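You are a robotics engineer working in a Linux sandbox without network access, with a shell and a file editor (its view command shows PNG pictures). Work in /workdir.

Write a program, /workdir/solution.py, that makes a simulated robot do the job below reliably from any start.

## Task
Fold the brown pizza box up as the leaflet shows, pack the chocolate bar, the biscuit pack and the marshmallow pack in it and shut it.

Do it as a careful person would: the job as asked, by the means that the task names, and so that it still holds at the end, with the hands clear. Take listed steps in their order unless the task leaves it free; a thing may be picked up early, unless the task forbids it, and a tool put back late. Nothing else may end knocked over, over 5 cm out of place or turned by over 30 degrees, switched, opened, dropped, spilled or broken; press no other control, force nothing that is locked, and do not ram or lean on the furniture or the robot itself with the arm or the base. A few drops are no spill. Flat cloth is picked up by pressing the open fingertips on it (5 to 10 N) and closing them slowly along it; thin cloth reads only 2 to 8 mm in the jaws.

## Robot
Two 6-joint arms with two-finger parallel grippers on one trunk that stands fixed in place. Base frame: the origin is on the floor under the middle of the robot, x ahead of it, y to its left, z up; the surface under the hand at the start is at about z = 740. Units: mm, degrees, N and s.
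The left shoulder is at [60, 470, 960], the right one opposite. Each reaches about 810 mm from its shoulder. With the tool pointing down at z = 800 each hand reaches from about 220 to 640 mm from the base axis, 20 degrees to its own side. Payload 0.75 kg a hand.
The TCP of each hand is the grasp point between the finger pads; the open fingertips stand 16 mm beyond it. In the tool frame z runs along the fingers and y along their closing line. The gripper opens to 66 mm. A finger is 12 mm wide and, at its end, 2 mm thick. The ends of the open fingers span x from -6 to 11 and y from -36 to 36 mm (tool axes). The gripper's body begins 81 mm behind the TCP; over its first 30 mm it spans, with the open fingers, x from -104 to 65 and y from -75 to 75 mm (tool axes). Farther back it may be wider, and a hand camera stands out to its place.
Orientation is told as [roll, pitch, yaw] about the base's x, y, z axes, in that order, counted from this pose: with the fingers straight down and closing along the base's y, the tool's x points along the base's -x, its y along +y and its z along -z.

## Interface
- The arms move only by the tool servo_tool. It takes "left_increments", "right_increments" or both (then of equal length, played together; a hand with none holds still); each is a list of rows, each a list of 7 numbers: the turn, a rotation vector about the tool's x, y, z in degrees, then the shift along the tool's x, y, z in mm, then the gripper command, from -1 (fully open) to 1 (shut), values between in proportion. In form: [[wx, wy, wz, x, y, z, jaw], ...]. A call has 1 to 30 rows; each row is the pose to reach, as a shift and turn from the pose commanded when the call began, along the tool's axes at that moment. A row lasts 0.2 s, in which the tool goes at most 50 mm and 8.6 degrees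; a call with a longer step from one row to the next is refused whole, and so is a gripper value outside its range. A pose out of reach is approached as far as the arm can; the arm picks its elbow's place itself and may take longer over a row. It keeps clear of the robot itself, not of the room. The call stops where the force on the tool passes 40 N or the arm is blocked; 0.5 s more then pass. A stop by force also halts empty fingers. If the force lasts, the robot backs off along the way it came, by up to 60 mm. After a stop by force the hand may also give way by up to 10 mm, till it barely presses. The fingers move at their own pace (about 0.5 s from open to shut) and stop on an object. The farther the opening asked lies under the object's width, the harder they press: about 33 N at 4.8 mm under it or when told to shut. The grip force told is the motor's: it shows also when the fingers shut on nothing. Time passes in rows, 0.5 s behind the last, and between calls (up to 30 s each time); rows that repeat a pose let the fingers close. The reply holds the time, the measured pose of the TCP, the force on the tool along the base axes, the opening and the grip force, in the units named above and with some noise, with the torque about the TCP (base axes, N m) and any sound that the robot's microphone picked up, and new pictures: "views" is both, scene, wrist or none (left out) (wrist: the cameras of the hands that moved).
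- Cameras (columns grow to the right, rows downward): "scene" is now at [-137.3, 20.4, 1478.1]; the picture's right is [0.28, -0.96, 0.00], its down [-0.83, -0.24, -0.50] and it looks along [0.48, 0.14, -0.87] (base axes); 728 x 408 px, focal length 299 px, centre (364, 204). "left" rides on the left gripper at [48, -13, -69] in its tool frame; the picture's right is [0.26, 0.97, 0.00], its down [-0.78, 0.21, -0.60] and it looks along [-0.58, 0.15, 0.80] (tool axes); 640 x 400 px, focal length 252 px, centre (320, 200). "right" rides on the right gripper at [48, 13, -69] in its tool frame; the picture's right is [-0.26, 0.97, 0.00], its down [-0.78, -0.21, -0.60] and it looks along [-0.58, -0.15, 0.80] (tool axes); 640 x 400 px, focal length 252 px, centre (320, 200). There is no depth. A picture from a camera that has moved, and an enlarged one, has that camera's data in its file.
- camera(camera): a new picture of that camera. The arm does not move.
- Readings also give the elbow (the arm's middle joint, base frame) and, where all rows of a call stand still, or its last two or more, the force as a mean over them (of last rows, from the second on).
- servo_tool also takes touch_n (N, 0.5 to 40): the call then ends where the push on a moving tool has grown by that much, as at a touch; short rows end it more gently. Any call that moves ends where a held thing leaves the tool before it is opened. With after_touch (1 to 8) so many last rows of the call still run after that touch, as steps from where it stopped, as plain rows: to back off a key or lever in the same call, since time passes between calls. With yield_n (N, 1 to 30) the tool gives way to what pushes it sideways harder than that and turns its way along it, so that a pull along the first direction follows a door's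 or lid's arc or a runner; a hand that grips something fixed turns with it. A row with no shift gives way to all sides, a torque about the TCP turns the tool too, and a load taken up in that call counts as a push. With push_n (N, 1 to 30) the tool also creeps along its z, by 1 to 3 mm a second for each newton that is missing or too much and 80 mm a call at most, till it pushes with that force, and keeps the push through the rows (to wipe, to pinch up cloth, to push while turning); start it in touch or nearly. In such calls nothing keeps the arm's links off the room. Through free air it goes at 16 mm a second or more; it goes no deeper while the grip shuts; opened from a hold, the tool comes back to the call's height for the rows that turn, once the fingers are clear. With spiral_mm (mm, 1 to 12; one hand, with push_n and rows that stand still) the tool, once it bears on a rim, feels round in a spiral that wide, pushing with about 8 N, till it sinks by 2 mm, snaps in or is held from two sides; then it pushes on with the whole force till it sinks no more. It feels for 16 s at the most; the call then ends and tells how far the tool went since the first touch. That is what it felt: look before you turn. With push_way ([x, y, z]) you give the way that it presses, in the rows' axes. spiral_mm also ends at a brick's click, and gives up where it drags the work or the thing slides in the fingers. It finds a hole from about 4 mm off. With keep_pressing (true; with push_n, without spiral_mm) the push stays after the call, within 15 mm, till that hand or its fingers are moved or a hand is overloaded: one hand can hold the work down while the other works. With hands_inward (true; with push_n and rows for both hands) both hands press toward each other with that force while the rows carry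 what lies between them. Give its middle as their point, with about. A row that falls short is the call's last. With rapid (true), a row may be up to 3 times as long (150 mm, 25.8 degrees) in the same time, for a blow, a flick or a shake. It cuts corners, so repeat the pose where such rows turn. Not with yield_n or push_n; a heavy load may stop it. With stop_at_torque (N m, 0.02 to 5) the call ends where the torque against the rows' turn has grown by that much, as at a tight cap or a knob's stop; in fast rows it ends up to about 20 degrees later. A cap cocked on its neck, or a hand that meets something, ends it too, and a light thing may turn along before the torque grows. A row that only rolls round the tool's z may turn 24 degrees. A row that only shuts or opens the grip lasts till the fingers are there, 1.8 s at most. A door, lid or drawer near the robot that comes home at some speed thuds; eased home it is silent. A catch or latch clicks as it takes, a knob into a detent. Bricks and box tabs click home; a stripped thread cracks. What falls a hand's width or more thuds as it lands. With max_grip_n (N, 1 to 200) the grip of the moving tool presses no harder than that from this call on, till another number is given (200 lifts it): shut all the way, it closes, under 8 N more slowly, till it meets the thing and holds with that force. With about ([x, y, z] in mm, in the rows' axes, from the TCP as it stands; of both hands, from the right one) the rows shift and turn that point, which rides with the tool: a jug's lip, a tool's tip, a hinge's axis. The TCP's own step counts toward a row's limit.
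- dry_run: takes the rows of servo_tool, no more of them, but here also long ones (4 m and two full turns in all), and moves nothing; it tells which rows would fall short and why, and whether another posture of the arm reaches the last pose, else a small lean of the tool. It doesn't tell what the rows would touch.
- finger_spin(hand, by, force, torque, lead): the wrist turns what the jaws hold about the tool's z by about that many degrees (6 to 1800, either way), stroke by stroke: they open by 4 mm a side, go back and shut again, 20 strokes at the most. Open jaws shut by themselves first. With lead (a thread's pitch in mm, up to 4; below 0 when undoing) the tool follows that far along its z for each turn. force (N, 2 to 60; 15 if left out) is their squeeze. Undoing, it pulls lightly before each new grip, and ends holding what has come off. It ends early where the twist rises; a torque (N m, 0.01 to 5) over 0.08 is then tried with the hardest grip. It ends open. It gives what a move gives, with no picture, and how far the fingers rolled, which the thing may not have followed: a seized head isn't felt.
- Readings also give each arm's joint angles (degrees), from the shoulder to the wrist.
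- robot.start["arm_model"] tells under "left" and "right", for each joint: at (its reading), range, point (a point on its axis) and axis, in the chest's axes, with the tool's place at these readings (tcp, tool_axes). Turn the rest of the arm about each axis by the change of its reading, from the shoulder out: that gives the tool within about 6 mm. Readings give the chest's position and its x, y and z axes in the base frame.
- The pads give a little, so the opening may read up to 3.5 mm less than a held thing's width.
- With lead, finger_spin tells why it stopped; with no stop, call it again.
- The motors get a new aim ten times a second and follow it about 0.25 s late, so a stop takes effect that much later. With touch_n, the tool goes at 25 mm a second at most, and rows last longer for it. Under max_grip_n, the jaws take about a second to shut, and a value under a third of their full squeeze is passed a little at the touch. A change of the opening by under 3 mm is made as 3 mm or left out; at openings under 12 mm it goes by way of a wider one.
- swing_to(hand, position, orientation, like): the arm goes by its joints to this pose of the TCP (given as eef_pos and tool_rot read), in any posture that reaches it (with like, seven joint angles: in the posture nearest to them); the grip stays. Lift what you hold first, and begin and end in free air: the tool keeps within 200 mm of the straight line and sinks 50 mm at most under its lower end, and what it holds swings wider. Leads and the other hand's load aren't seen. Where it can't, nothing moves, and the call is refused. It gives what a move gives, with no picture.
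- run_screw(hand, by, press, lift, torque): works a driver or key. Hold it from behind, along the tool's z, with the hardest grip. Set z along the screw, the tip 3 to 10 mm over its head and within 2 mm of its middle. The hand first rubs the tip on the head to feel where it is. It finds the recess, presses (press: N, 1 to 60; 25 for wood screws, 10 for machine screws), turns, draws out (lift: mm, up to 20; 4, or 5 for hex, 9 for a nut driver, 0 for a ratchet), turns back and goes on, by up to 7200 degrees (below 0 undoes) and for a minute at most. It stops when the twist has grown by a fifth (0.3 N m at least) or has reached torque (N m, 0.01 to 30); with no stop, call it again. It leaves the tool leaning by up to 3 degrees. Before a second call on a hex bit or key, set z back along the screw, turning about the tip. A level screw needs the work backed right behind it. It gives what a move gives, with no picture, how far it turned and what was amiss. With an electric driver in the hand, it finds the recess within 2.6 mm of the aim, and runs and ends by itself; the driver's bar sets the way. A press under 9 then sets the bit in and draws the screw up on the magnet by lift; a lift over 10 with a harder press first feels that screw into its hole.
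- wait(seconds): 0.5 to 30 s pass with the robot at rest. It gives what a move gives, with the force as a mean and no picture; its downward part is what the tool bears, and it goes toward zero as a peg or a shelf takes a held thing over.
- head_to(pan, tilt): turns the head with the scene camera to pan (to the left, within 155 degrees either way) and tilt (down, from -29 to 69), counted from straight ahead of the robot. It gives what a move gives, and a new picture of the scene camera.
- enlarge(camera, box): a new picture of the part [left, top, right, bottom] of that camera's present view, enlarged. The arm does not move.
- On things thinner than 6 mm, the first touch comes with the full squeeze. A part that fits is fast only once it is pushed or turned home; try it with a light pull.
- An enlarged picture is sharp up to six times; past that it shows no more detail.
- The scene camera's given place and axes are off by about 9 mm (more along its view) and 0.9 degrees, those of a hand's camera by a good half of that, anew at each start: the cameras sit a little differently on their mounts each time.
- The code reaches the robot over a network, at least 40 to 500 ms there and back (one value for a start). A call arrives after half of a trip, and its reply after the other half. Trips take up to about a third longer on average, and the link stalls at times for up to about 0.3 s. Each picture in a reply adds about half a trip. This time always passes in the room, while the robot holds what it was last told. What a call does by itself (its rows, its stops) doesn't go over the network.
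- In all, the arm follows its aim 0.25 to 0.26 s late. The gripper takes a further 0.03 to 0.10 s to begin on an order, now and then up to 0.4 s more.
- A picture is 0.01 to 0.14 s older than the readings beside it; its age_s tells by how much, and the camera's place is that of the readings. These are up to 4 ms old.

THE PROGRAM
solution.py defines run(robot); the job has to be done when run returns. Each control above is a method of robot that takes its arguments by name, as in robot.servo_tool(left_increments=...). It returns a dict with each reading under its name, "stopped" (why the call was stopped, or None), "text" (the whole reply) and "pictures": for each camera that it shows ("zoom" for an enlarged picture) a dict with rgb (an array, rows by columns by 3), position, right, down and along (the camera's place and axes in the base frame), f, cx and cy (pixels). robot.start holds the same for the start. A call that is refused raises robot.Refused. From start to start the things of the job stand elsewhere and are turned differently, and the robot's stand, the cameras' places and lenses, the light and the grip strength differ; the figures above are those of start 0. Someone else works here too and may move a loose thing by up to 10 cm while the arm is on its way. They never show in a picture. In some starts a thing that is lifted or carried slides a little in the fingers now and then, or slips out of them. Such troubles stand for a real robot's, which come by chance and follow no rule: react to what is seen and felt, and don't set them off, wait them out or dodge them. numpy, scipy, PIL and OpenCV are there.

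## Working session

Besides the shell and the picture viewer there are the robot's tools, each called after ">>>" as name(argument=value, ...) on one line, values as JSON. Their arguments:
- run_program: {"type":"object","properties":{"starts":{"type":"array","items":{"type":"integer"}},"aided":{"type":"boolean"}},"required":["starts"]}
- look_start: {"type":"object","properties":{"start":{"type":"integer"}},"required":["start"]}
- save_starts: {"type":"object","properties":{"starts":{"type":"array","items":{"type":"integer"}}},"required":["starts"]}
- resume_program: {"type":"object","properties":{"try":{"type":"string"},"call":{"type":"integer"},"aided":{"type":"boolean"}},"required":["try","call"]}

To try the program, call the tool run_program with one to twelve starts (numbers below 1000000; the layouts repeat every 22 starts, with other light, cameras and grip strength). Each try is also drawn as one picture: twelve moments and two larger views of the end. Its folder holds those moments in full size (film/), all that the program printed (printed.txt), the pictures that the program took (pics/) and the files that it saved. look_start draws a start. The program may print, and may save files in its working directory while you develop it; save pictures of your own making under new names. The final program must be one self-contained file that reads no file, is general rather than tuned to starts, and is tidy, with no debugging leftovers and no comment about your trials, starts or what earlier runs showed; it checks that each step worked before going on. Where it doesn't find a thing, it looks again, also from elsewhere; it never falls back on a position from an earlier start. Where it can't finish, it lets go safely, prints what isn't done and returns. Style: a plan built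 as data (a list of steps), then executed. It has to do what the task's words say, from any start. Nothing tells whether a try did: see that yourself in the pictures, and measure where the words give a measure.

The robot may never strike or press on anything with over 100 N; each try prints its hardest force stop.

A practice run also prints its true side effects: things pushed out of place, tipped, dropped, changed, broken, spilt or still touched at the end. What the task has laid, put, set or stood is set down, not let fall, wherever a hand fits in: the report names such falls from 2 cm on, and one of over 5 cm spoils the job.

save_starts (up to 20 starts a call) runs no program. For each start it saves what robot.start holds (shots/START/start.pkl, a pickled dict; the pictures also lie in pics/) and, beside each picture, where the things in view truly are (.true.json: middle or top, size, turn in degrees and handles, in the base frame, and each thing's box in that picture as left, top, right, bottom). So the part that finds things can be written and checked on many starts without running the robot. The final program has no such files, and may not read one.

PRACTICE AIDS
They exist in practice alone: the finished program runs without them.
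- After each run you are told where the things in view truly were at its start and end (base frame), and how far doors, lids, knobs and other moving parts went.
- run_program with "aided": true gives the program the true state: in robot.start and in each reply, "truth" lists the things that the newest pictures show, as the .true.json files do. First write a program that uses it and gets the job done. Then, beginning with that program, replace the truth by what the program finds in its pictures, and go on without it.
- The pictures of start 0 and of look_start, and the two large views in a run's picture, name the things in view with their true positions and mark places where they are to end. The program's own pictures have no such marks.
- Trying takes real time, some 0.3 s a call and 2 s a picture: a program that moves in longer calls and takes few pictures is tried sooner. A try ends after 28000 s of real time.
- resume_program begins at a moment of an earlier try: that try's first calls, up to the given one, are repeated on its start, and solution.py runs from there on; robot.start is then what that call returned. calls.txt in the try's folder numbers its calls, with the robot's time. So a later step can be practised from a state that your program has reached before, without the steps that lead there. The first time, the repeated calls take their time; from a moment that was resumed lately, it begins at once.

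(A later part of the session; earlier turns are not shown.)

```bash
cd /workdir; sed -n 1,480p src/f_job.py
```

```text
# ---------------------------------------------------------------------------------------- the handwork

HOME = {'left': np.array([300., 380, 1000]), 'right': np.array([300., -400, 1050])}
OTHER = {'left': 'right', 'right': 'left'}
REST = np.zeros(3)
STATION = np.array([418., -44, 182])                    # where both arms reach all of the box: x, y, yaw
HEAD = (0, 55), (18, 52), (-15, 60)                     # pan and tilt from which the head looks, in turn
GAP = 18.                                               # how far the card is to keep from the leaflet
GRASP = 11.                                             # how deep a panel is pinched
BITE = 13.                                              # how far below its top a pack is gripped
STRADDLE = 35.                                          # the opening with which the fingers span the flap's crease
# The way of the flap into the box: the lid's slope, the flap's angle and the fingertip's place on it; rows to get there.
TUCK = [((66.5, 80, 27), 12), ((68, 92, 27), 14), ((69.5, 103, 27), 16), ((74, 103, 26), 10),
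        ((77, 103, 25), 5), ((80, 103, 25), 5), ((83, 103, 24), 5)]


def strain(hand, p, R):
    """How awkward a pose is for an arm: under 1 where it is well within reach."""
    q = joints_of(hand, p, R)
    reach = np.linalg.norm(p - HAND * R[:, 2] - SHOULDER[hand])
    body = GRIPPER[hand] @ R.T + p
    plate = np.minimum(PLATE[0] - body[:, 0], PLATE[1] - body[:, 2]).max()
    return max((reach - 520) / 65, (q[1] + 40) / 27, (abs(q[3]) - 90) / 60, (abs(q[5]) - 110) / 45, (abs(q[4] - 70) - 25) / 28,
               1.5 + plate / 20, 1.5 + (TABLE - body[:, 2].min()) / 20)


def apart(points, hand, goal):
    """How far some points keep from the body of a gripper."""
    points = (points - goal.p) @ goal.R
    return min(np.maximum(part[0] - points, points - part[-1]).max(1).min() for part in BLOCKS[hand])


def body(hand, goal):
    return SKIN[hand] @ goal.R.T + goal.p


def low_corner(R):
    """The place on a fingertip's edge that comes down first, along the tool's x."""
    return 2.5 - 8.5 * np.clip(8 * R[2, 0], -1, 1)


def standoff(R, finger, normal, depth):
    """How far the low corner of a pad is from an upright panel that this finger touches, reaching so deep."""
    corners = np.array([[x + flare * h - low_corner(R), finger * thick * (2 + .4 * h), -h]
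                        for x, flare in ((-6, -.3), (11, .3)) for thick in (0, 1) for h in (0, -depth / R[2, 2])])
    return -(corners @ R.T @ normal).min()


class Crease:
    """A level crease in the box frame: a point of it, the way its flat panel lies and the panel's length; how far from
    upright a tool that pinches the panel has room to roll, the angle at which the panel stays once it has been pried up,
    and how far below its edge the fingers may then take it."""

    def __init__(self, name, point, out, length, most_roll=40, pried=18., bite=np.inf):
        self.name, self.point, self.out, self.length = name, np.array([*point, CARD / 2]), out, length
        self.axis, self.most_roll, self.pried, self.bite = np.cross(out, Z), most_roll, pried, bite

    def turned(self, angle):
        return turn(self.axis * angle)

    def spot(self, angle, radius, outside=0.):
        """A point that turns with the panel, that far from the crease and that far off its middle plane."""
        return self.point + self.turned(angle) @ (radius * self.out - outside * Z)


class Job:
    def __init__(self, robot):
        self.eye = Eye()
        self.arms = Arms(robot, self.eye)
        self.overview = self.view = self.crowded = None
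        self.begun = set()

    # ----- poses in the box frame

    def at(self, point, R, finger=0., width=None, push=None, free=False):
        """The goal that puts a fingertip at a point; finger is its place along the closing line."""
        origin, B = self.eye.box()
        return Goal(origin + B @ (point - R @ [low_corner(R), finger, TIP_Z]), B @ R, width,
                    None if push is None else B @ push, free)

    def home(self, hand):
        toward = unit((HOME[hand] - SHOULDER[hand]) * [1, 1, 0])
        return Goal(HOME[hand], frame(-Z, np.cross(Z, toward)), None, REST, free=True)

    def lifted(self, hand, height):
        goal = self.arms.goal[hand]
        return Goal(goal.p + Z * max(0, TABLE + height - goal.p[2]), push=REST)

    def relaxed(self, hand, opening):
        """The goal at which a hand stops pressing and opens by so much, without moving."""
        return Goal(*self.arms.pose(hand), min(OPEN, self.arms.width(hand) + opening), REST)

    # ----- looking

    def take_in(self, camera, picture, search=None, **options):
        """Fits the estimate to a picture; gives the share of the box's outline that matches."""
        if DEV.fake: return 1  # DEV
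        DEV.keep(self, camera, picture, dict(options, search=search))  # DEV
        self.view = self.eye.see(camera, picture, self.arms.reply)
        if search:
            self.eye.search(self.view, *search)
        share = self.eye.update(self.view, **options)
        DEV.draw(self)  # DEV
        return share

    def turn_head(self, pan, tilt):
        reply = self.arms.call('head_to', pan=pan, tilt=tilt)
        self.overview = self.eye.see('scene', reply['pictures']['scene'], reply)

    def zoom(self, points):
        """An enlarged picture from the head of the part of the room around these points."""
        view = self.overview
        uv = view.project(self.eye.camera(view), points)
        half = min(.49, ((np.ptp(uv, axis=0) / 2 + 10) / view.size).max()) * view.size
        middle = np.clip((uv.min(0) + uv.max(0)) / 2, half, view.size - half)
        return self.arms.call('enlarge', camera='scene', box=[int(v) for v in np.r_[middle - half, middle + half]])['pictures']['zoom']

    def look_from_head(self, names, shift):
        picture = self.zoom(np.vstack(self.eye.box_hulls()))
        return self.take_in('scene', picture, names and (names, shift), reaches=(24, 14, 8, 4, 3))

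    def seek_box(self, turns, names, before, share=0.):
        """Seeks the box all over the table, if need be with the head turned otherwise, for a better fit than it has."""
        best = share, self.eye.state()
        for pan, tilt in HEAD:
            self.eye.restore(before)
            self.turn_head(pan, tilt)
            self.eye.find_box(self.overview, turns)
            share = self.look_from_head([*self.eye.limp, *names], 12)
            DEV.state(self, 'sought')  # DEV
            if share > best[0]:
                best = share, self.eye.state()
            if best[0] > .45:
                return self.eye.restore(best[1])
        self.eye.restore(before)
        raise Failed('the box is not to be seen')

    def recheck(self, *names):
        """Follows the box, and the creases named, in a picture from the head; gives how far it has moved."""
        before, pose = self.eye.state(), self.eye.x[Eye.BOX]
        self.eye.loosen(6, 1.5)
        share = self.look_from_head(names, 24)
        if share < .6:
            self.seek_box(np.arange(-45, 46, 3), names, before, share)
        return np.linalg.norm((self.eye.x[Eye.BOX] - pose) * [1, 1, 3])

    def glance(self, hand):
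        """Follows the box in a picture from the head, and in the one that the last move brought from this hand."""
        picture = self.arms.reply['pictures'][hand]
        if self.recheck() > 25:
            raise Failed('the box has moved')
        before = self.eye.state()
        self.eye.slacken(hand)
        pose = self.arms.pose(hand)[0]  # DEV
        if self.take_in(hand, picture) < .6:
            DEV.log('poor hand fit', round(self.eye.share, 2))  # DEV
            self.eye.restore(before)
        if np.linalg.norm(self.arms.pose(hand)[0] - pose) > 2: DEV.log('hand off', hand, self.eye.box()[1].T @ (self.arms.pose(hand)[0] - pose), round(self.eye.share, 2))  # DEV

    def gauge(self, name, low=40, high=130):
        """The angle of a standing panel, by its cut edge in the last picture; where that does not show, the estimate."""
        if DEV.fake: return self.eye.angle(name)  # DEV
        angle = self.eye.flutes(self.view, name, np.arange(low, high, 1.))
        DEV.log('gauge', name, angle and round(angle, 1), round(self.eye.ripple.max(), 2), round(self.eye.angle(name), 1), DEV.true(name))  # DEV
        if angle is not None:
            self.eye.expect(name, angle, 3)
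        return self.eye.angle(name)

    # ----- getting ready

    def survey(self):
        """Finds the flat blank."""
        self.arms.move({hand: [self.lifted(hand, 260), self.home(hand), Goal(width=OPEN)] for hand in HANDS})
        if DEV.fake: return self.turn_head(0, 55), self.eye.forget(Eye.BOX, DEV.fake, [1, 1, 1])  # DEV
        self.eye.x[Eye.BOX] = STATION
        self.turn_head(*HEAD[0])
        self.eye.balance(self.overview, [PLATE_HULL], GREY)
        self.seek_box(np.arange(-180, 180, 3), [], self.eye.state())
        self.eye.balance(self.view, self.eye.box_hulls(), BROWN)

    def calibrate(self):
        """Each hand looks at the flat blank in several postures, which tells where it truly is."""
        (origin, B), before, views = self.eye.box(), self.eye.state(), []
        for veer, lean, roll, height in ((0, 30, 0, 130), (40, 35, -30, 110), (-40, 35, 30, 110), (0, 25, 70, 90), (0, 25, -70, 90)):
            paths = {}
            for hand, spot in (('left', -130 * Y), ('right', 190 * Y)):
                spot = np.maximum(origin + B @ spot, [STATION[0], -np.inf, 0])
                toward = turn(Z * veer) @ unit((spot - SHOULDER[hand]) * [1, 1, 0])
                R = turn(np.cross(toward, Z) * lean) @ frame(-Z, np.cross(Z, toward)) @ turn(Z * roll)
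                sight = R @ [-.3, 0, 1]
                paths[hand] = [Goal(spot + sight * height / sight[2] * [.5, .5, 1], R, OPEN, free=True), Goal()]
            reply = self.arms.move(paths, views='wrist')
            if DEV.fake: continue  # DEV
            for hand in HANDS: DEV.keep(self, hand, reply['pictures'][hand], {})  # DEV
            views += [self.eye.see(hand, reply['pictures'][hand], reply) for hand in HANDS]
        self.clear(*HANDS, height=200)
        if DEV.fake: return  # DEV
        shares = self.eye.calibrate(views)
        DEV.log('calibrated', np.int32(100 * shares.T).tolist(), *[self.eye.offsets(hand) for hand in HANDS])  # DEV
        if np.sort(shares, 0)[1].min() < .5 or self.recheck() > 5:
            self.eye.restore(before)
            raise Failed("the hands' pictures do not agree with the head's")

    def crowding(self, poses):
        """For each pose of the box, by how much its card is too near the leaflet."""
        card = place(panel_frames(self.eye.x[Eye.ANGLES]), EDGE_PANEL, EDGE_POINT)
        return np.array([View.sample(self.crowded, cells(card @ turn(Z * yaw).T + [x, y, 0])[None]).max() for x, y, yaw in poses])

    def station(self):
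        """Where the box is to be worked on: as near the best place as the leaflet allows."""
        shifts = np.mgrid[-12:13:4, -40:41:4, -8:9:2].reshape(3, -1).T
        return STATION + shifts[(((shifts / [10, 30, 6]) ** 2).sum(1) + self.crowding(STATION + shifts) / 2).argmin()]

    def way_to(self, pose):
        way = pose - self.eye.x[Eye.BOX]
        return np.r_[way[:2], wrap(way[2])]

    def make_room(self):
        """Notes where the leaflet stands, and lays aside the packs that are in the box's way to its station."""
        eye = self.eye
        for _ in PACKS:
            self.turn_head(*HEAD[0])
            self.crowded = np.maximum(0, GAP + CELL / 2 - CELL * cv2.distanceTransform(np.uint8(1 - eye.bulk(self.overview)), cv2.DIST_L2, 0))
            station = self.station()
            way = np.linspace(station, station - self.way_to(station), 10)
            taken = cv2.erode(footprint([hull for pose in way for hull in eye.box_hulls(pose)]), disc(3))
            taken |= cv2.dilate(footprint(eye.box_hulls(station)), disc(2))
            found = {name: eye.fit_pack(self.overview, name) for name in PACKS}
            DEV.log('room', station, self.crowding([STATION, station]), *[np.r_[pose, 100 * fit] for pose, fit in found.values()])  # DEV
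            names = [name for name, (pose, fit) in found.items() if fit > .5 and (footprint([pack_hull(name, pose)]) & taken).any()]
            spot = names and self.free_spot(eye.bare(self.overview) * (1 - cv2.dilate(taken, disc(6))))
            if not spot:
                return
            self.transfer(names[0], spot, [(0, 30), (0, 4), (0, -1.5)])

    def free_spot(self, free):
        """The handiest spot (box frame), if any, on a map's free part for a pack that points at the left shoulder."""
        (origin, B), out = self.eye.box(), MAP - SHOULDER['left'][:2]
        reach, bearing = np.linalg.norm(out, axis=2), np.degrees(np.arctan2(out[..., 1], out[..., 0]))
        cost = np.full(reach.shape, np.inf)
        for yaw in range(-80, 21, 10):
            fits = (share_of(free, beyond_box(yaw, (145, 90)) < 0) > .99) & (abs(bearing - yaw) <= 5)
            cost[fits] = abs(reach[fits] - 480)
        cell = np.unravel_index(cost.argmin(), cost.shape)
        DEV.log('spot', MAP[cell], bearing[cell], cost[cell])  # DEV
        if cost[cell] < 190:
            return *(B.T @ (np.r_[MAP[cell], TABLE] - origin))[:2], bearing[cell] - self.eye.x[Eye.BOX][2]

    # ----- holding and pinching

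    def tool(self, lean, toward, closing):
        """Tool axes (box frame): fingers leaning from straight down toward a level direction."""
        return frame(turn(np.cross(toward, Z) * lean) @ -Z, closing)

    def cost(self, hand, goals):
        """Under 1 if all these goals are within reach and clear of everything."""
        return max(max(strain(hand, goal.p, goal.R), 1.5 - self.room(hand, goal) / 16, .5) for goal in goals)

    def room(self, hand, goal):
        """How far the body of the gripper keeps from the card and from the other gripper."""
        (origin, B), other = self.eye.box(), self.arms.goal[OTHER[hand]]
        card = place(panel_frames(self.eye.x[Eye.ANGLES]), EDGE_PANEL, EDGE_POINT) @ B.T + origin
        return min(apart(card, hand, goal), apart(body(OTHER[hand], other), hand, goal) - 15,
                   apart(body(hand, goal), OTHER[hand], other) - 15)

    def go_over(self, hand, goal, height=150, check=False, **options):
        """Brings a hand through free air to a goal and trims it there; with check, sees that the box is still in place."""
        last = self.arms.goal[hand]
        if np.linalg.norm((goal.p - last.p)[:2]) < 15 and np.linalg.norm(turn_of(goal.R @ last.R.T)) < 10:
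            height = 0
        above = Goal(goal.p + Z * max(0, TABLE + height - goal.p[2]), goal.R, goal.width, REST, free=True)
        routes = [[self.lifted(hand, height), Goal(above.p + back * unit(HOME[hand] - above.p), goal.R, goal.width, REST, free=True), above]
                  for back in (0, 80, 160)]
        route = max(routes, key=lambda route: min(8, *[self.room(hand, row) for row in self.arms.rows(hand, route, 30, 12)[1:]]))
        self.arms.move({hand: route + [goal, Goal()]}, **options)
        self.arms.trim(hand)
        if check and self.recheck() > 25:
            raise Failed('the box has moved')

    def bear_down(self, hand, goal, force, start=2):
        """Sets a hand down and makes it press with that force."""
        near = [Goal(goal.p + start * Z, goal.R, goal.width, REST)] if start else []
        self.arms.move({hand: near + [Goal(goal.p, goal.R, goal.width, -force * Z), Goal(), Goal()]}, speed=6)
        self.press(hand, force)

    def press(self, hand, force):
        for _ in range(4):
            lack = force - self.arms.force(hand)[2]
            if abs(lack) < 2.5 or DEV.fake: break  # DEV
            if abs(lack) < 2.5:
                break
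            self.arms.move({hand: [Goal(push=self.arms.goal[hand].push - np.clip(1.3 * lack, -8, 9) * Z), Goal(), Goal()]})

    def hold(self, hand, point, toward, force=20., later=lambda goal: goal, width=OPEN):
        """Presses the box on the table with both open fingertips; later tells where a goal is yet to be taken."""
        tools = [turn(Z * veer * toward[1]) @ self.tool(lean, toward, s * np.cross(Z, toward))
                 for lean in (15, 22, 30, 38, 45) for s in (1, -1) for veer in (0, 25)]
        R = min(tools, key=lambda R: self.cost(hand, [self.at(point, R), later(self.at(point, R))])
                + (GRIPPER[hand] @ R.T @ toward).max() / 100 + (1 + R[2, 2]) + abs(R[0, 2]) / 4)
        self.go_over(hand, self.at(point + 15 * Z, R, width=width), check=True)
        self.bear_down(hand, self.at(point, R), force)
        DEV.hand(self, hand, f'hold {R[:, 2] * 10}')  # DEV

    def clear(self, *hands, height=170):
        self.arms.move({hand: [self.relaxed(hand, 0), self.lifted(hand, height), self.home(hand), Goal()] for hand in hands})
        for hand in hands:
            self.arms.trim(hand)

    def withdraw(self):
        """Lets go of whatever is held or pressed, and takes both hands clear."""
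        arms = self.arms
        for hand in HANDS:
            arms.take_over(hand, min(OPEN, arms.width(hand)))
            p, R = arms.pose(hand)
            if p[2] < TABLE + 220:
                wide = Goal(p + 6 * Z, width=OPEN if arms.width(hand) > .8 else None)
                arms.attempt({hand: [Goal(), self.relaxed(hand, 16), Goal(), wide, Goal(), Goal(), Goal(p - 30 * R[:, 2] + 40 * Z)]}, speed=14)
        arms.attempt({hand: [self.lifted(hand, 200), self.home(hand), Goal(width=OPEN)] for hand in HANDS})
        for hand in HANDS:
            arms.trim(hand)

    def drag(self, slack):
        """Slides the box to its station, unless it is that near; it is turned only while its lid lies flat."""
        station, flat = self.station(), self.eye.angle('back') < 15
        if (station != STATION).any(): DEV.log('station', station, self.eye.x[Eye.BOX], self.crowding([station, self.eye.x[Eye.BOX]]))  # DEV
        for _ in range(6):
            (origin, B), pose, way = self.eye.box(), self.eye.x[Eye.BOX], self.way_to(station) * [1, 1, flat]
            if (abs(way) < slack).all() and np.diff(self.crowding([station, pose])) < GAP / 2:
                return
            spots = {'left': (np.array([0, 5 if self.eye.angle('right front ear') > 45 else -70, CARD]), Y, OPEN)}
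            if np.linalg.norm((origin + 215 * B @ Y - SHOULDER['right'])[:2]) < 305:
                self.slide(spots, pose + 80 * unit(way * [1, 1, 0]))    # so near its shoulder, the right hand would dig in
                continue
            if flat:
                winged = self.eye.angle('left wing') > 45
                spots['right'] = np.array([0 if winged else -25, 215, CARD]), -Y, 24 if winged else OPEN
            self.slide(spots, station)
        raise Failed('the box could not be brought within reach')

    def slide(self, spots, target):
        """Presses the fingertips on the box, each hand at its spot, and moves it toward a pose; one hand does not turn it."""
        arms = self.arms

        def way():
            return self.way_to(target) * [1, 1, len(spots) - 1]

        def along(goal, share=1.):
            origin, T = self.eye.box()[0], turn(Z * share * way()[2])
            return Goal(origin + share * way() * [1, 1, 0] + T @ (goal.p - origin), T @ goal.R)

        def sliding(hand, share, first):
            """A fingertip that is pushed away from its shoulder digs in, so it is pressed less."""
            goal = along(arms.goal[hand], share)
            ahead = (goal.p - arms.goal[hand].p) / max(6, np.linalg.norm(goal.p - arms.goal[hand].p))
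            push = pressing[hand] + 4 * ahead + 5 * max(0, ahead @ unit(goal.p - SHOULDER[hand])) * Z
            return Goal(goal.p, goal.R if first else None, push=push)
        for hand, (point, toward, width) in spots.items():
            self.hold(hand, point, toward, 11, along, width)
        pressing = {hand: arms.goal[hand].push for hand in spots}
        for stroke in range(5):
            shares = np.linspace(0, 1, 3 + int(np.linalg.norm(way() * [1, 1, 4]) / 7))[1:]
            moved = arms.attempt({hand: [sliding(hand, share, stroke == 0) for share in shares] + [Goal()] for hand in spots})
            self.eye.forget(Eye.BOX, self.eye.x[Eye.BOX] + way() * (.8 if len(shares) > 5 else .4), [4, 4, 2])
            if DEV.fake: self.eye.x[Eye.BOX] += way()  # DEV
            self.recheck()
            DEV.log('dragged', way(), *[np.int32(arms.force(hand)) for hand in spots], *[arms.goal[hand].p - arms.pose(hand)[0] for hand in spots])  # DEV
            if not moved or (abs(way()) < (5, 6, 1.5)).all():
                break
            for hand in spots:                          # a hand that sticks is pressed less
                lag = np.linalg.norm(arms.goal[hand].p - arms.pose(hand)[0])
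                pressing[hand] = pressing[hand] + Z * (lag > 12) * np.clip(arms.force(hand)[2] - 7, 0, 4)
        self.clear(*spots)
        self.recheck()
        DEV.state(self, 'dragged')  # DEV

    def outer(self, crease, base, point, roll, width, command=None, push=None):
        """The goal that puts the finger on the outer side of a crease at a point, the tool rolled about it."""
        return self.at(point, crease.turned(roll) @ base, np.sign(base[:, 1] @ crease.out) * width / 2, command, push)

    def inner(self, crease, base, point, roll, width, command=None, push=None):
        return self.outer(crease, base, point, roll, -width, command, push)

    def seat(self, hand, crease, base, pin):
        """Sets the open fingers down astride a flat panel, the inner one pinning the card and the outer one
        just clear of the table; gives the roll at which that is so."""
        arms, roll, idle = self.arms, -3.3, self.arms.torque(hand)
        self.bear_down(hand, self.inner(crease, base, pin, roll, OPEN), 20)
        while roll < 2:
            B = self.eye.box()[1]
            closing = B.T @ arms.pose(hand)[1][:, 1]
            drop = -OPEN * closing[2] * np.sign(closing @ crease.out)
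            if drop < 2.6 and (idle - arms.torque(hand)) @ B @ crease.axis > .02 * max(8, arms.force(hand)[2]):
                break
            roll += max(.5, drop - 3)
            arms.move({hand: [self.inner(crease, base, pin, roll, OPEN), Goal()]})
        self.press(hand, 21)
        return roll

    def pry(self, hand, crease, base, inset):
        """Bends a flat panel up with one hand: one fingertip pins the card, the other lifts the panel's edge,
        with pauses in which the crease gives. Tells for how much of the stroke, up to 1, the edge was held."""
        arms, pin, width = self.arms, crease.point - inset * crease.out + CARD / 2 * Z, crease.length + inset

        def goal(roll, command=None, push=None):
            return self.inner(crease, base, pin, roll, np.interp(roll, (20, 38), (width - 2, width - 5)), command, push)
        self.go_over(hand, self.inner(crease, base, pin + 25 * Z, 0, OPEN, OPEN), views='wrist')
        self.glance(hand)
        roll = self.seat(hand, crease, base, pin)
        DEV.hand(self, hand, f'seat {roll:.1f} {arms.goal[hand].push[2]:.0f}', crease.name)  # DEV
        arms.move({hand: [goal(roll, width - 18), Goal(), Goal(), Goal()]}, max_grip_n=13.5)
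        stages = [roll + np.r_[-.8, -1.5, np.arange(-1.5, 7, .8)], *np.split(np.linspace(roll + 7.5, 21, 15), 3), np.r_[22.5:39:2, 38.5, 38.5]]
        push, held = arms.goal[hand].push, 0
        for rolls in stages:
            moved = arms.attempt({hand: [goal(roll, push=push * np.interp(roll, (21, 33), (1, .65))) for roll in rolls]})
            DEV.hand(self, hand, 'stage', crease.name)  # DEV
            if DEV.fake: arms.reply[hand + '_grasp_force'] = 9  # DEV
            if not moved or arms.grip(hand) < 2:
                break
            held += 1
            push = push + Z * (np.clip(arms.force(hand)[2] - 27, 0, 12) - (held == 1) * np.clip(19 - arms.force(hand)[2], 0, 6))
        roll, width = rolls[-1], min(OPEN, arms.width(hand) + 4)
        arms.move({hand: [Goal(push=.4 * arms.goal[hand].push), self.relaxed(hand, 4), Goal(), self.inner(crease, base, pin + 25 * Z, roll, width),
                          self.inner(crease, base, pin + 25 * Z, roll - 8, OPEN, OPEN), self.inner(crease, base, pin + 25 * Z, 0, OPEN), Goal()]},
                  spin=5, views='wrist')
        arms.trim(hand)
        DEV.hand(self, hand, 'rolled', crease.name)  # DEV
        if held > 1:
            self.eye.expect(crease.name, min(30, self.eye.angle(crease.name) + (15 if held == len(stages) else 9)), 7)
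        return held / len(stages)

    def pinch(self, hand, crease, base, rest):
        """Closes the jaws on a panel that stands open at an angle, rising with its edge; tells whether they hold it."""
        first, path, opening = min(crease.bite, crease.length * np.sin(np.radians(rest)) - min(5, rest / 5)), [], None
        for angle in np.linspace(rest, 90, 12):
            overlap = np.interp(angle, (55, 88), (first, GRASP))
            width = overlap / np.tan(np.radians(angle)) + CARD / np.sin(np.radians(angle))
            tip = crease.spot(angle, crease.length, CARD / 2) - overlap * Z
            path.append(self.outer(crease, base, tip, 0, width, opening, REST))
            opening = width - 3 if width > 9 else 0     # a row late, as the jaws answer sooner than the arm
        self.arms.move({hand: path[:1] + [Goal()] + path + [Goal(width=0), Goal()]}, speed=8, max_grip_n=200)
        DEV.hand(self, hand, 'pinched', crease.name)  # DEV
        return self.holds_card(hand)

    def holds_card(self, hand, most=9):
        return .8 < self.arms.width(hand) < most

    def take(self, hand, crease, base, inset=9.5, strokes=1):
        """Gets the edge of a panel between the fingers, upright; one that lies flat is first bent up by so many strokes."""
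        rest = min(90, self.eye.angle(crease.name))
        for _ in range(4):
            if rest > 35:
                self.go_over(hand, self.at(crease.spot(rest, crease.length) + 25 * Z, base, width=OPEN), views='wrist')
            else:
                rest, done = crease.pried, 0
                for _ in range(strokes + 2):
                    held = self.pry(hand, crease, base, inset)
                    done += 1 if held == 1 or done >= 1 else .34 * (held > .3)
                    if done >= strokes:
                        break
            self.glance(hand)
            DEV.state(self, 'pried')  # DEV
            if self.pinch(hand, crease, base, rest):
                return self.eye.expect(crease.name, 50, 10)
            self.arms.move({hand: [self.relaxed(hand, 20), Goal(), self.lifted(hand, 100)]})
            rest, strokes = crease.pried, 1
            self.eye.expect(crease.name, rest, 10)
        raise Failed(f'the {crease.name} could not be lifted')

    def bend(self, hand, crease, base, start, end, **options):
        """Turns a pinched panel about its crease; far over, the tool stops rolling and the panel tilts in the jaws."""
        path = []
        for angle in np.linspace(start, end, int(abs(end - start) / 5) + 2):
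            roll = min(angle - 90, crease.most_roll)
            tilt = np.radians(angle - 90 - roll)
            width = GRASP * np.sin(tilt) + CARD * np.cos(tilt)
            push = np.interp(angle, (90, 130, 160), (5, 9, 24) if end > start else (3, 4, 8))
            path.append(self.outer(crease, base, crease.spot(angle, crease.length - GRASP, CARD / 2), roll, width, push=-push * Z))
        self.arms.move({hand: path + [Goal(), Goal()]}, **options)
        DEV.look(self, hand)  # DEV
        DEV.hand(self, hand, f'bent {end}', crease.name)  # DEV
```

```bash
cd /workdir; sed -n 481,790p src/f_job.py
```

```text
        if not self.holds_card(hand, 16):
            raise Failed(f'the {crease.name} has slipped from the fingers')

    def press_fold(self, hand, crease, base, fold):
        """Presses a panel that lies far over until the height of the outer fingertip shows that angle, and holds it."""
        arms, finger = self.arms, np.sign(base[:, 1] @ crease.out)
        for _ in range(6):
            (p, R), B = arms.pose(hand), self.eye.box()[1]
            tip = p + R @ [low_corner(B.T @ R), finger * arms.width(hand) / 2, TIP_Z]
            excess = tip[2] - TABLE - crease.spot(fold, crease.length - GRASP, CARD / 2)[2]
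            DEV.look(self, hand)  # DEV
            DEV.hand(self, hand, f'excess {excess:.1f}', crease.name)  # DEV
            if excess < .7 or arms.force(hand)[2] > 30:
                break
            arms.move({hand: [Goal(push=arms.goal[hand].push - min(5, 1.5 * excess + 1) * Z), Goal(), Goal()]})
        arms.move({hand: [Goal(push=.88 * arms.goal[hand].push)] + [Goal()] * 26})

    def choose_base(self, hand, crease, poses):
        """The lean of the tool along a crease that is best for some poses: (point, roll about the crease)."""
        def cost(R):
            goals = [self.at(point, crease.turned(roll) @ R) for point, roll in poses]
            rolls = np.array([joints_of(hand, goal.p, goal.R)[3::2] for goal in goals])
            flips = np.ptp(rolls, axis=0).max() > 200   # a wrist joint would have to pass its end
            return self.cost(hand, goals) + .3 * (1 + R[2, 2]) + flips
        return min((self.tool(lean, np.cross(Z, crease.out), s * crease.out) for lean in range(-45, 46, 5) for s in (1, -1)), key=cost)

    def stand(self, crease, anchor, fold, rest, ears=()):
        """Lifts a flat panel while the left hand holds the blank at a spot, and folds it so far that it stays upright."""
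        hand = 'right'
        self.hold('left', np.array([*anchor, CARD]), Y)
        base = self.choose_base(hand, crease, [(crease.spot(roll, 25), roll) for roll in (0, 20, 29, 38)]
                                + [(crease.spot(fold, 35), crease.most_roll), (crease.spot(0, 25) + 130 * Z, 0)])
        DEV.log('base', base[:, 2], base[:, 0])  # DEV
        self.take(hand, crease, base, strokes=2)
        self.clear('left')
        self.bend(hand, crease, base, 90, 130)
        self.eye.expect(crease.name, 75, 12)
        for name in ears:                               # the flat walls bend them outward
            self.eye.expect(name, -43, 6)
        self.bend(hand, crease, base, 130, fold, max_grip_n=9)
        self.press_fold(hand, crease, base, fold)
        DEV.look(self, hand)  # DEV
        DEV.hand(self, hand, 'held', crease.name)  # DEV
        self.bend(hand, crease, base, fold, 125)
        self.bend(hand, crease, base, 125, rest, max_grip_n=200)
        self.arms.move({hand: [Goal(push=REST), Goal(width=30), Goal(width=OPEN), Goal(), self.lifted(hand, 110)]})
        self.eye.expect(crease.name, min(rest, 97), 3)
        self.clear(hand)
        self.recheck()
        if not -7 < self.gauge(crease.name) - min(rest, 97) < 12:
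            raise Failed(f'the {crease.name} does not stay upright')

    def stand_side(self, side):
        sign = SIDES[side]
        self.stand(Crease(side + ' side', (91.5 * sign, 46 - 11 * sign), sign * X, 51.5), (0, -125), 162, 92,
                   (side + ' front ear', side + ' back ear'))

    def steady(self, hand, crease, toward, angle, depth=24., force=10.):
        """Pinches an upright panel and holds it at an angle, pressing it on the table; gives the goal for any angle."""
        point = crease.spot(angle, crease.length - depth)
        tools = [crease.turned(angle - 90) @ self.tool(lean, toward, s * crease.out) for lean in (22, 30, 38, 45) for s in (1, -1)]
        R = min(tools, key=lambda R: self.cost(hand, [self.at(point, R)]) + (GRIPPER[hand] @ R.T @ toward).max() / 100 + 1 + R[2, 2])
        self.go_over(hand, self.at(point + (depth + 20) * Z, R, width=OPEN), height=120, views='wrist')
        self.glance(hand)
        self.arms.move({hand: [self.at(point, R, width=30), Goal(), Goal(width=16), Goal(width=0), Goal(), Goal(), Goal(push=-force * Z), Goal()]},
                       speed=12, max_grip_n=200)
        DEV.hand(self, hand, 'steady', crease.name)  # DEV
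        if not self.holds_card(hand):
            raise Failed(f'the {crease.name} is not between the fingers')
        self.eye.expect(crease.name, angle, 2)
        return lambda other: self.at(crease.spot(other, crease.length - depth), crease.turned(other - angle) @ R)

    def let_go(self, hand, height=110):
        self.arms.move({hand: [self.relaxed(hand, 0), Goal(width=26), Goal(), Goal(self.arms.pose(hand)[0] + 45 * Z), self.lifted(hand, height)]})

    def fold_ear(self, side, end):
        """One hand holds a side wall leaning out a little, so that its ear swings clear of the floor. A finger of
        the other sweeps the ear round, and the jaws squeeze it toward the wall."""
        hand, sign = 'right' if end > 0 else 'left', SIDES[side]
        name, wall = f'{side} {"back" if end > 0 else "front"} ear', Crease(side + ' side', (91.5 * sign, -40 * end), sign * X, 51.5)
        self.gauge(name, -75, 115)
        held = self.steady(OTHER[hand], wall, end * Y, 86)

        def sweeping(style, angle, lift=0.):
            R, E = turn(Z * np.interp(angle, (-20, 70), (style[1], 0))) @ style[0], turn(Z * sign * end * angle)
            outer, normal = np.sign(sign * R[0, 1]), sign * E @ X
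            point = [93.5 * sign, 93.2 * end, 32 + lift] + 40 * end * E @ Y + (CARD / 2 + standoff(R, -outer, normal, 19)) * normal
            width = np.clip(95.5 - sign * point[0] + np.interp(angle, (124, 142), (12, 0)), 14, OPEN)
            return self.at(point, R, -outer * width / 2, width)
        first, last = self.eye.angle(name) - 18, 154
        styles = [(self.tool(lean, -end * Y, s * X), -veer * end) for lean in range(15, 41, 5) for s in (1, -1) for veer in (0, 20, 35)]
        style = min(styles, key=lambda style: 1 + style[0][2, 2] + abs(style[1]) / 200
                    + self.cost(hand, [sweeping(style, angle) for angle in (first, 0, 40, 100, last)]))
        DEV.log('style', style[0][:, 2] * 10, style[1], [round(self.cost(hand, [sweeping(style, angle)]), 1) for angle in (first, 0, 40, 100, last)])  # DEV
        above = sweeping(style, 0, 45)
        self.go_over(hand, Goal(above.p, above.R, OPEN), height=110, views='wrist')
        self.glance(hand)
        first = self.eye.angle(name) - 18
        self.arms.move({hand: [sweeping(style, first, 40), sweeping(style, first), Goal()]})
        self.arms.move({hand: [sweeping(style, angle) for angle in np.linspace(first, 124, 20)] + [Goal()]}, speed=9)
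        DEV.look(self, hand)  # DEV
        DEV.hand(self, hand, 'half', name, side + ' side')  # DEV
        self.arms.move({hand: [sweeping(style, angle) for angle in np.linspace(130, last, 5)] + [Goal()] * 10}, speed=6)
        DEV.look(self, hand)  # DEV
        DEV.hand(self, hand, 'full', name, side + ' side')  # DEV
        self.arms.move({hand: [sweeping(style, angle) for angle in np.linspace(146, 66, 9)] + [sweeping(style, 66, 70)]}, speed=10)
        self.arms.move({OTHER[hand]: [held(91.5), Goal()]})
        self.let_go(OTHER[hand])
        DEV.look(self, hand)  # DEV
        DEV.hand(self, hand, 'left', name, side + ' side')  # DEV
        self.eye.expect(name, 87, 6)
        self.eye.expect(wall.name, 91, 2)
        self.clear(*HANDS)
        self.recheck()
        self.gauge(wall.name)
        if not 62 < self.gauge(name, -75, 115) < 100:
            raise Failed(f'the {name} does not stay folded')

    def raise_front(self):
        """Lifts the front wall upright by the edge of the inner wall that hangs on it."""
        hand, crease = 'left', Crease('inner', (0, -154.2), -Y, 48.1)
        self.hold('right', np.array([0, 125, CARD]), -Y)
        base = self.choose_base(hand, crease, [(crease.spot(0, 25), 0), (crease.spot(38, 25), 38), (np.array([0, -80, 90]), 15)])
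        self.take(hand, crease, base, inset=11)
        radius = crease.length - GRASP

        def carried(front, over):
            point = on_panel('inner', (0, -154.2 - radius, CARD / 2), {'front': front, 'inner': over})
            return self.at(point, crease.turned(min(15, front + over - 90)) @ base, push=-2 * Z)
        self.arms.move({hand: [carried(*pose) for pose in np.linspace((0, 90), (55, 50), 8)]
                        + [carried(*pose) for pose in np.linspace((55, 50), (92, 25), 8)] + [Goal()] * 14}, views='wrist')
        DEV.hand(self, hand, 'up', 'front', 'rim', 'inner', 'right front ear', 'right side')  # DEV
        self.arms.move({hand: [carried(*pose) for pose in np.linspace((92, 25), (58, 32), 6)]
                        + [Goal(push=REST), Goal(width=30), Goal(width=48), Goal(), self.lifted(hand, 150)]}, views='wrist')
        DEV.hand(self, hand, 'left', 'front', 'rim', 'inner', 'right front ear', 'right side')  # DEV
        for name, angle in (('front', 50), ('rim', 0), ('inner', 32)):
            self.eye.expect(name, angle, 8)

    def roll_inner(self):
        """One fingertip takes the inner wall over and down while the other backs the front wall."""
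        hand, crease, base = 'left', Crease('inner', (0, -96.6), -Y, 51.3), self.tool(13, -X, -Y)
        front, over = self.eye.angle('front'), self.eye.angle('rim') + self.eye.angle('inner')
        fresh = over < 70

        def pushing(front, over, outside=0., squeeze=0.):
            rim = np.interp(over, (60, 130, 180), (0, 10, 60))
            point = on_panel('inner', (-55, -193, -outside), {'front': front, 'rim': rim, 'inner': over - rim})
            lean = min(35 if fresh else 20, .8 * (180 - over))
            width = 52 if over < 90 else min(52, (point[1] + 98.1 + np.interp(over, (90, 130), (4, 0))) / np.cos(np.radians(lean)))
            return self.inner(crease, base, point, -lean, width, max(0, width - squeeze), -np.interp(over, (60, 120, 150, 175), (0, 8, 6, 3)) * Z)

        def backing(front, lean, width=OPEN, outside=0., push=0.):
            return self.outer(crease, base, on_panel('front', (-55, -138, -outside), {'front': front}), -lean, width, width, push * Y)
        if self.arms.clicks >= 2:
            return self.check_front()
        if not self.arms.goal['right'].push.any():
            self.hold('right', np.array([0, 125, CARD]), -Y)
        names = 'front', 'rim', 'inner', 'right front ear', 'right side', 'left front ear', 'left side'  # DEV
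        if fresh:
            upright = 90, max(45, over)
            start, path = pushing(front, over, 22), np.r_[np.linspace((front, over), upright, 8), np.linspace(upright, (90, 130), 12)]
            self.go_over(hand, start, height=150)
        else:                                           # it has been rolled over before: the outer finger leads
            first, path = backing(front, 45, outside=10), np.linspace((90, 105), (90, 130), 6)
            self.go_over(hand, Goal(first.p - 45 * first.R[:, 2], first.R, OPEN), height=150)
            self.arms.move({hand: [first] + [backing(angle, lean, push=push) for angle, lean, push in np.linspace((front, 45, 0), (91, 30, 5), 8)]
                            + [Goal(), backing(91, 30, 45, push=5), Goal(), backing(91, 20, 45, push=4)]}, speed=8)
            DEV.look(self, hand); DEV.hand(self, hand, 'backed', *names)  # DEV
        self.arms.move({hand: [pushing(*pose) for pose in path] + [Goal()]}, speed=8)
        DEV.hand(self, hand, 'over', *names)  # DEV
        self.arms.move({hand: [pushing(90, over, 0, np.interp(over, (130, 165, 180), (0, 4, 10))) for over in np.linspace(130, 180, 14)]
                        + [Goal()] * 3}, speed=6)
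        DEV.look(self, hand); DEV.hand(self, hand, 'shut', *names)  # DEV
        if self.arms.width(hand) < 20:
            self.lock_tabs()
        self.arms.move({hand: [self.relaxed(hand, 0), Goal(width=OPEN), Goal(), Goal(), self.lifted(hand, 110)]})
        self.clear(*HANDS)
        self.check_front()

    def lock_tabs(self):
        """Presses on the rim and eases the squeeze on the walls, till the tabs are heard to click."""
        arms, R = self.arms, self.tool(38, -X, X)
        beside = self.at(np.array([86., 0, 98]), R, width=0)
        self.go_over('right', beside, height=100)
        top, seated = np.array([65, self.tip('left', 2.5)[1] - 1, 56]), False
        for force in (25, 28, 30, 32, 32, 34):
            if not seated:
                arms.move({'right': [self.at(top - 20 * R[:, 2], R), Goal()]}, speed=16)
                arms.trim('right')
                self.bear_down('right', self.at(top, R), 20)
            self.press('right', force)
            miss = self.tip('right', 2.5) - top
            DEV.log('miss', top, miss)  # DEV
            seated = miss[2] > -7
            if not seated:                              # it has slid off the rim
                arms.move({'right': [self.relaxed('right', 0), self.at(top + miss * [1, 1, 0] + 16 * Z, R)]}, speed=10)
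                top[1] -= 4 * np.sign(miss[1])
                continue
            for width, grip in ((0, 200), (0, 5), (12.5, 200)):
                arms.move({'left': [Goal(width=width)] + [Goal()] * 5}, max_grip_n=grip)
                DEV.hand(self, 'left', 'eased', 'front', 'rim', 'inner')  # DEV
            DEV.hand(self, 'right', 'top', 'front', 'rim', 'inner')  # DEV
            if arms.clicks >= 2:
                self.press('right', 32)
                arms.move({'right': [Goal()] * 28})     # the creases settle
                DEV.hand(self, 'right', 'home', 'front', 'rim', 'inner')  # DEV
                break
        arms.attempt({'right': [self.relaxed('right', 0), self.at(top - 20 * R[:, 2], R), beside]})

    def check_front(self):
        for name in ('front', 'rim', 'inner', 'right side', 'left side', 'right front ear', 'left front ear'):
            self.eye.expect(name, 90, 1)
        self.recheck('front')
        if self.eye.angle('front') < 80:
            self.eye.expect('rim', 33, 5)
            self.eye.expect('inner', 72, 8)
            self.arms.clicks = 0
            raise Failed('the tabs have not locked')
        self.eye.expect('front', 90, 1)

    def raise_back(self):
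        """Lifts the lid by its flap and draws it taut, which stands the back wall up; then lays it out again."""
        arms, hand, crease = self.arms, 'right', Crease('flap', (0, 331), Y, 41.7)
        self.hold('left', np.array([0, 25, CARD]), Y, 24)
        base = self.choose_base(hand, crease, [(crease.spot(0, 25), 0), (crease.spot(38, 25), 38), (crease.spot(55, 30), -35),
                                               (np.array([0, 40, 260]), 0)])
        self.take(hand, crease, base)

        def carried(back, lid, flap, pull):
            point = on_panel('flap', (0, 331 + crease.length - GRASP, CARD / 2), dict(back=back, lid=lid, flap=flap))
            return self.at(point, crease.turned(back + lid + flap - 90) @ base, push=pull * crease.turned(back + lid) @ Y)

        def arc(*poses):
            return [carried(*pose) for a, b in zip(poses, poses[1:]) for pose in np.linspace(a, b, 7)[1:]]
        upright, flat = (91, 14, -10, 11), (0, 0, 55, 9)
        arms.move({hand: arc((0, 0, 60, 0), (40, 6, 40, 5), upright) + [Goal()] * 3}, speed=22)
        DEV.look(self, hand); DEV.hand(self, hand, 'up', 'back', 'lid', 'flap')  # DEV
        arms.move({hand: arc(upright, (45, 0, 35, 2), flat)}, speed=22)
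        arms.move({hand: [Goal(push=arms.goal[hand].push - 5 * Z)] + [Goal()] * 29})
        DEV.look(self, hand); DEV.hand(self, hand, 'down', 'back', 'lid', 'flap'); DEV.hand(self, 'left')  # DEV
        self.crease_flap(hand, crease, base)

    def crease_flap(self, hand, crease, base):
        """Folds the pinched flap a little past upright; it keeps the spring that will hold the lid shut."""
        self.bend(hand, crease, base, 60, 102)
        self.bend(hand, crease, base, 102, 72)
        self.arms.move({hand: [self.relaxed(hand, 0), Goal(width=40), Goal(), Goal(), self.lifted(hand, 110)]})
        self.clear(*HANDS)
        self.eye.expect('back', 4, 5)
        self.eye.expect('lid', -3, 5)
        self.eye.expect('flap', 56, 8)
        self.eye.limp = {'back', 'lid'}
        self.recheck('flap')

    def stand_wing(self, side):
        self.stand(Crease(side + ' wing', (87.3 * SIDES[side], 272), SIDES[side] * X, 43.2, 35, 25, 8.5), (0, 25), 168, 102)

    def lift_lid(self):
        """Takes the lid up by a wing, which pivots a little in the jaws, till the back wall stands; lets it sink to where it stays."""
        arms, hand, wing = self.arms, 'right', 99.
        if self.eye.angle('back') < 15 and self.gauge('left wing') < 88:
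            self.stand_wing('left')
        self.hold('left', np.array([-25, 0, CARD]), Y, 20)

        def carried(base, back, lid, off=0.):
            point = on_panel('right wing', (115 + off, 245, CARD / 2), {'back': back, 'lid': lid, 'right wing': wing})
            return self.at(point, turn(X * (back + lid)) @ turn(Y * (90 - wing)) @ turn(-.14 * X * back) @ base)
        arc = np.linspace((0, 0), (87, 4), 14)
        base = min((self.tool(lean, -Y, s * X) for lean in (42, 46, 50) for s in (1, -1)),
                   key=lambda base: self.cost(hand, [carried(base, *pose) for pose in arc[[0, 6, 13]]]))
        DEV.log('base', base[:, 2], base[:, 0], [round(self.cost(hand, [carried(base, *pose)]), 1) for pose in arc[[0, 6, 13]]])  # DEV
        DEV.log([np.int32(joints_of(hand, g.p, g.R)).tolist() for g in [carried(base, *pose) for pose in arc[::3]]])  # DEV
        above = carried(base, 0, 0, 45)
        self.go_over(hand, Goal(above.p, above.R, OPEN), height=120, views='wrist')
        self.glance(hand)
        rest = self.eye.angle('back'), self.eye.angle('lid')
        arms.move({hand: [carried(base, *rest, 45), Goal(width=36), carried(base, *rest), Goal(width=16), Goal(width=0)] + [Goal()] * 4},
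                  speed=12, max_grip_n=14)
        DEV.hand(self, hand, 'wing', 'right wing', 'back', 'lid')  # DEV
        if not self.holds_card(hand):
            raise Failed('the wing is not between the fingers')
        arms.move({hand: [carried(base, *pose) for pose in arc[1:]] + [Goal()] * 14}, speed=22)
        DEV.look(self, hand); DEV.hand(self, hand, 'up', 'right wing', 'back', 'lid')  # DEV
        arms.move({hand: [carried(base, *pose) for pose in arc[:4:-1]] + [Goal(), Goal(width=30), Goal(), Goal(), carried(base, *arc[5], 50)]}, speed=22)
        DEV.hand(self, hand, 'left', 'right wing', 'back', 'lid')  # DEV
        self.clear(*HANDS, height=230)
        self.eye.expect('back', 30, 12)
        self.eye.expect('lid', 0, 6)
        self.recheck('back', 'lid')
        if self.eye.angle('back') + self.eye.angle('lid') < 16:
            raise Failed('the lid has not stayed up')

    # ----- the packs

    def lookouts(self):
        """Pictures of the table from the head and then from the left hand, each turned in several ways."""
        for pan, tilt in HEAD:
            self.turn_head(pan, tilt)
            yield self.overview
        for veer in (-70, 0, 50):
            home = self.home('left')
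            reply = self.arms.move({'left': [Goal(home.p, turn(Z * veer) @ home.R, OPEN), Goal()]}, views='wrist')
            yield self.eye.see('left', reply['pictures']['left'], reply)

    def find_pack(self, name):
        """Where a pack lies on the table: x, y, yaw."""
        for view in self.lookouts():
            pose, fit = self.eye.fit_pack(view, name)
            DEV.log('pack', name, pose, round(fit, 2), DEV.pack(name))  # DEV
            if fit > .5:
```

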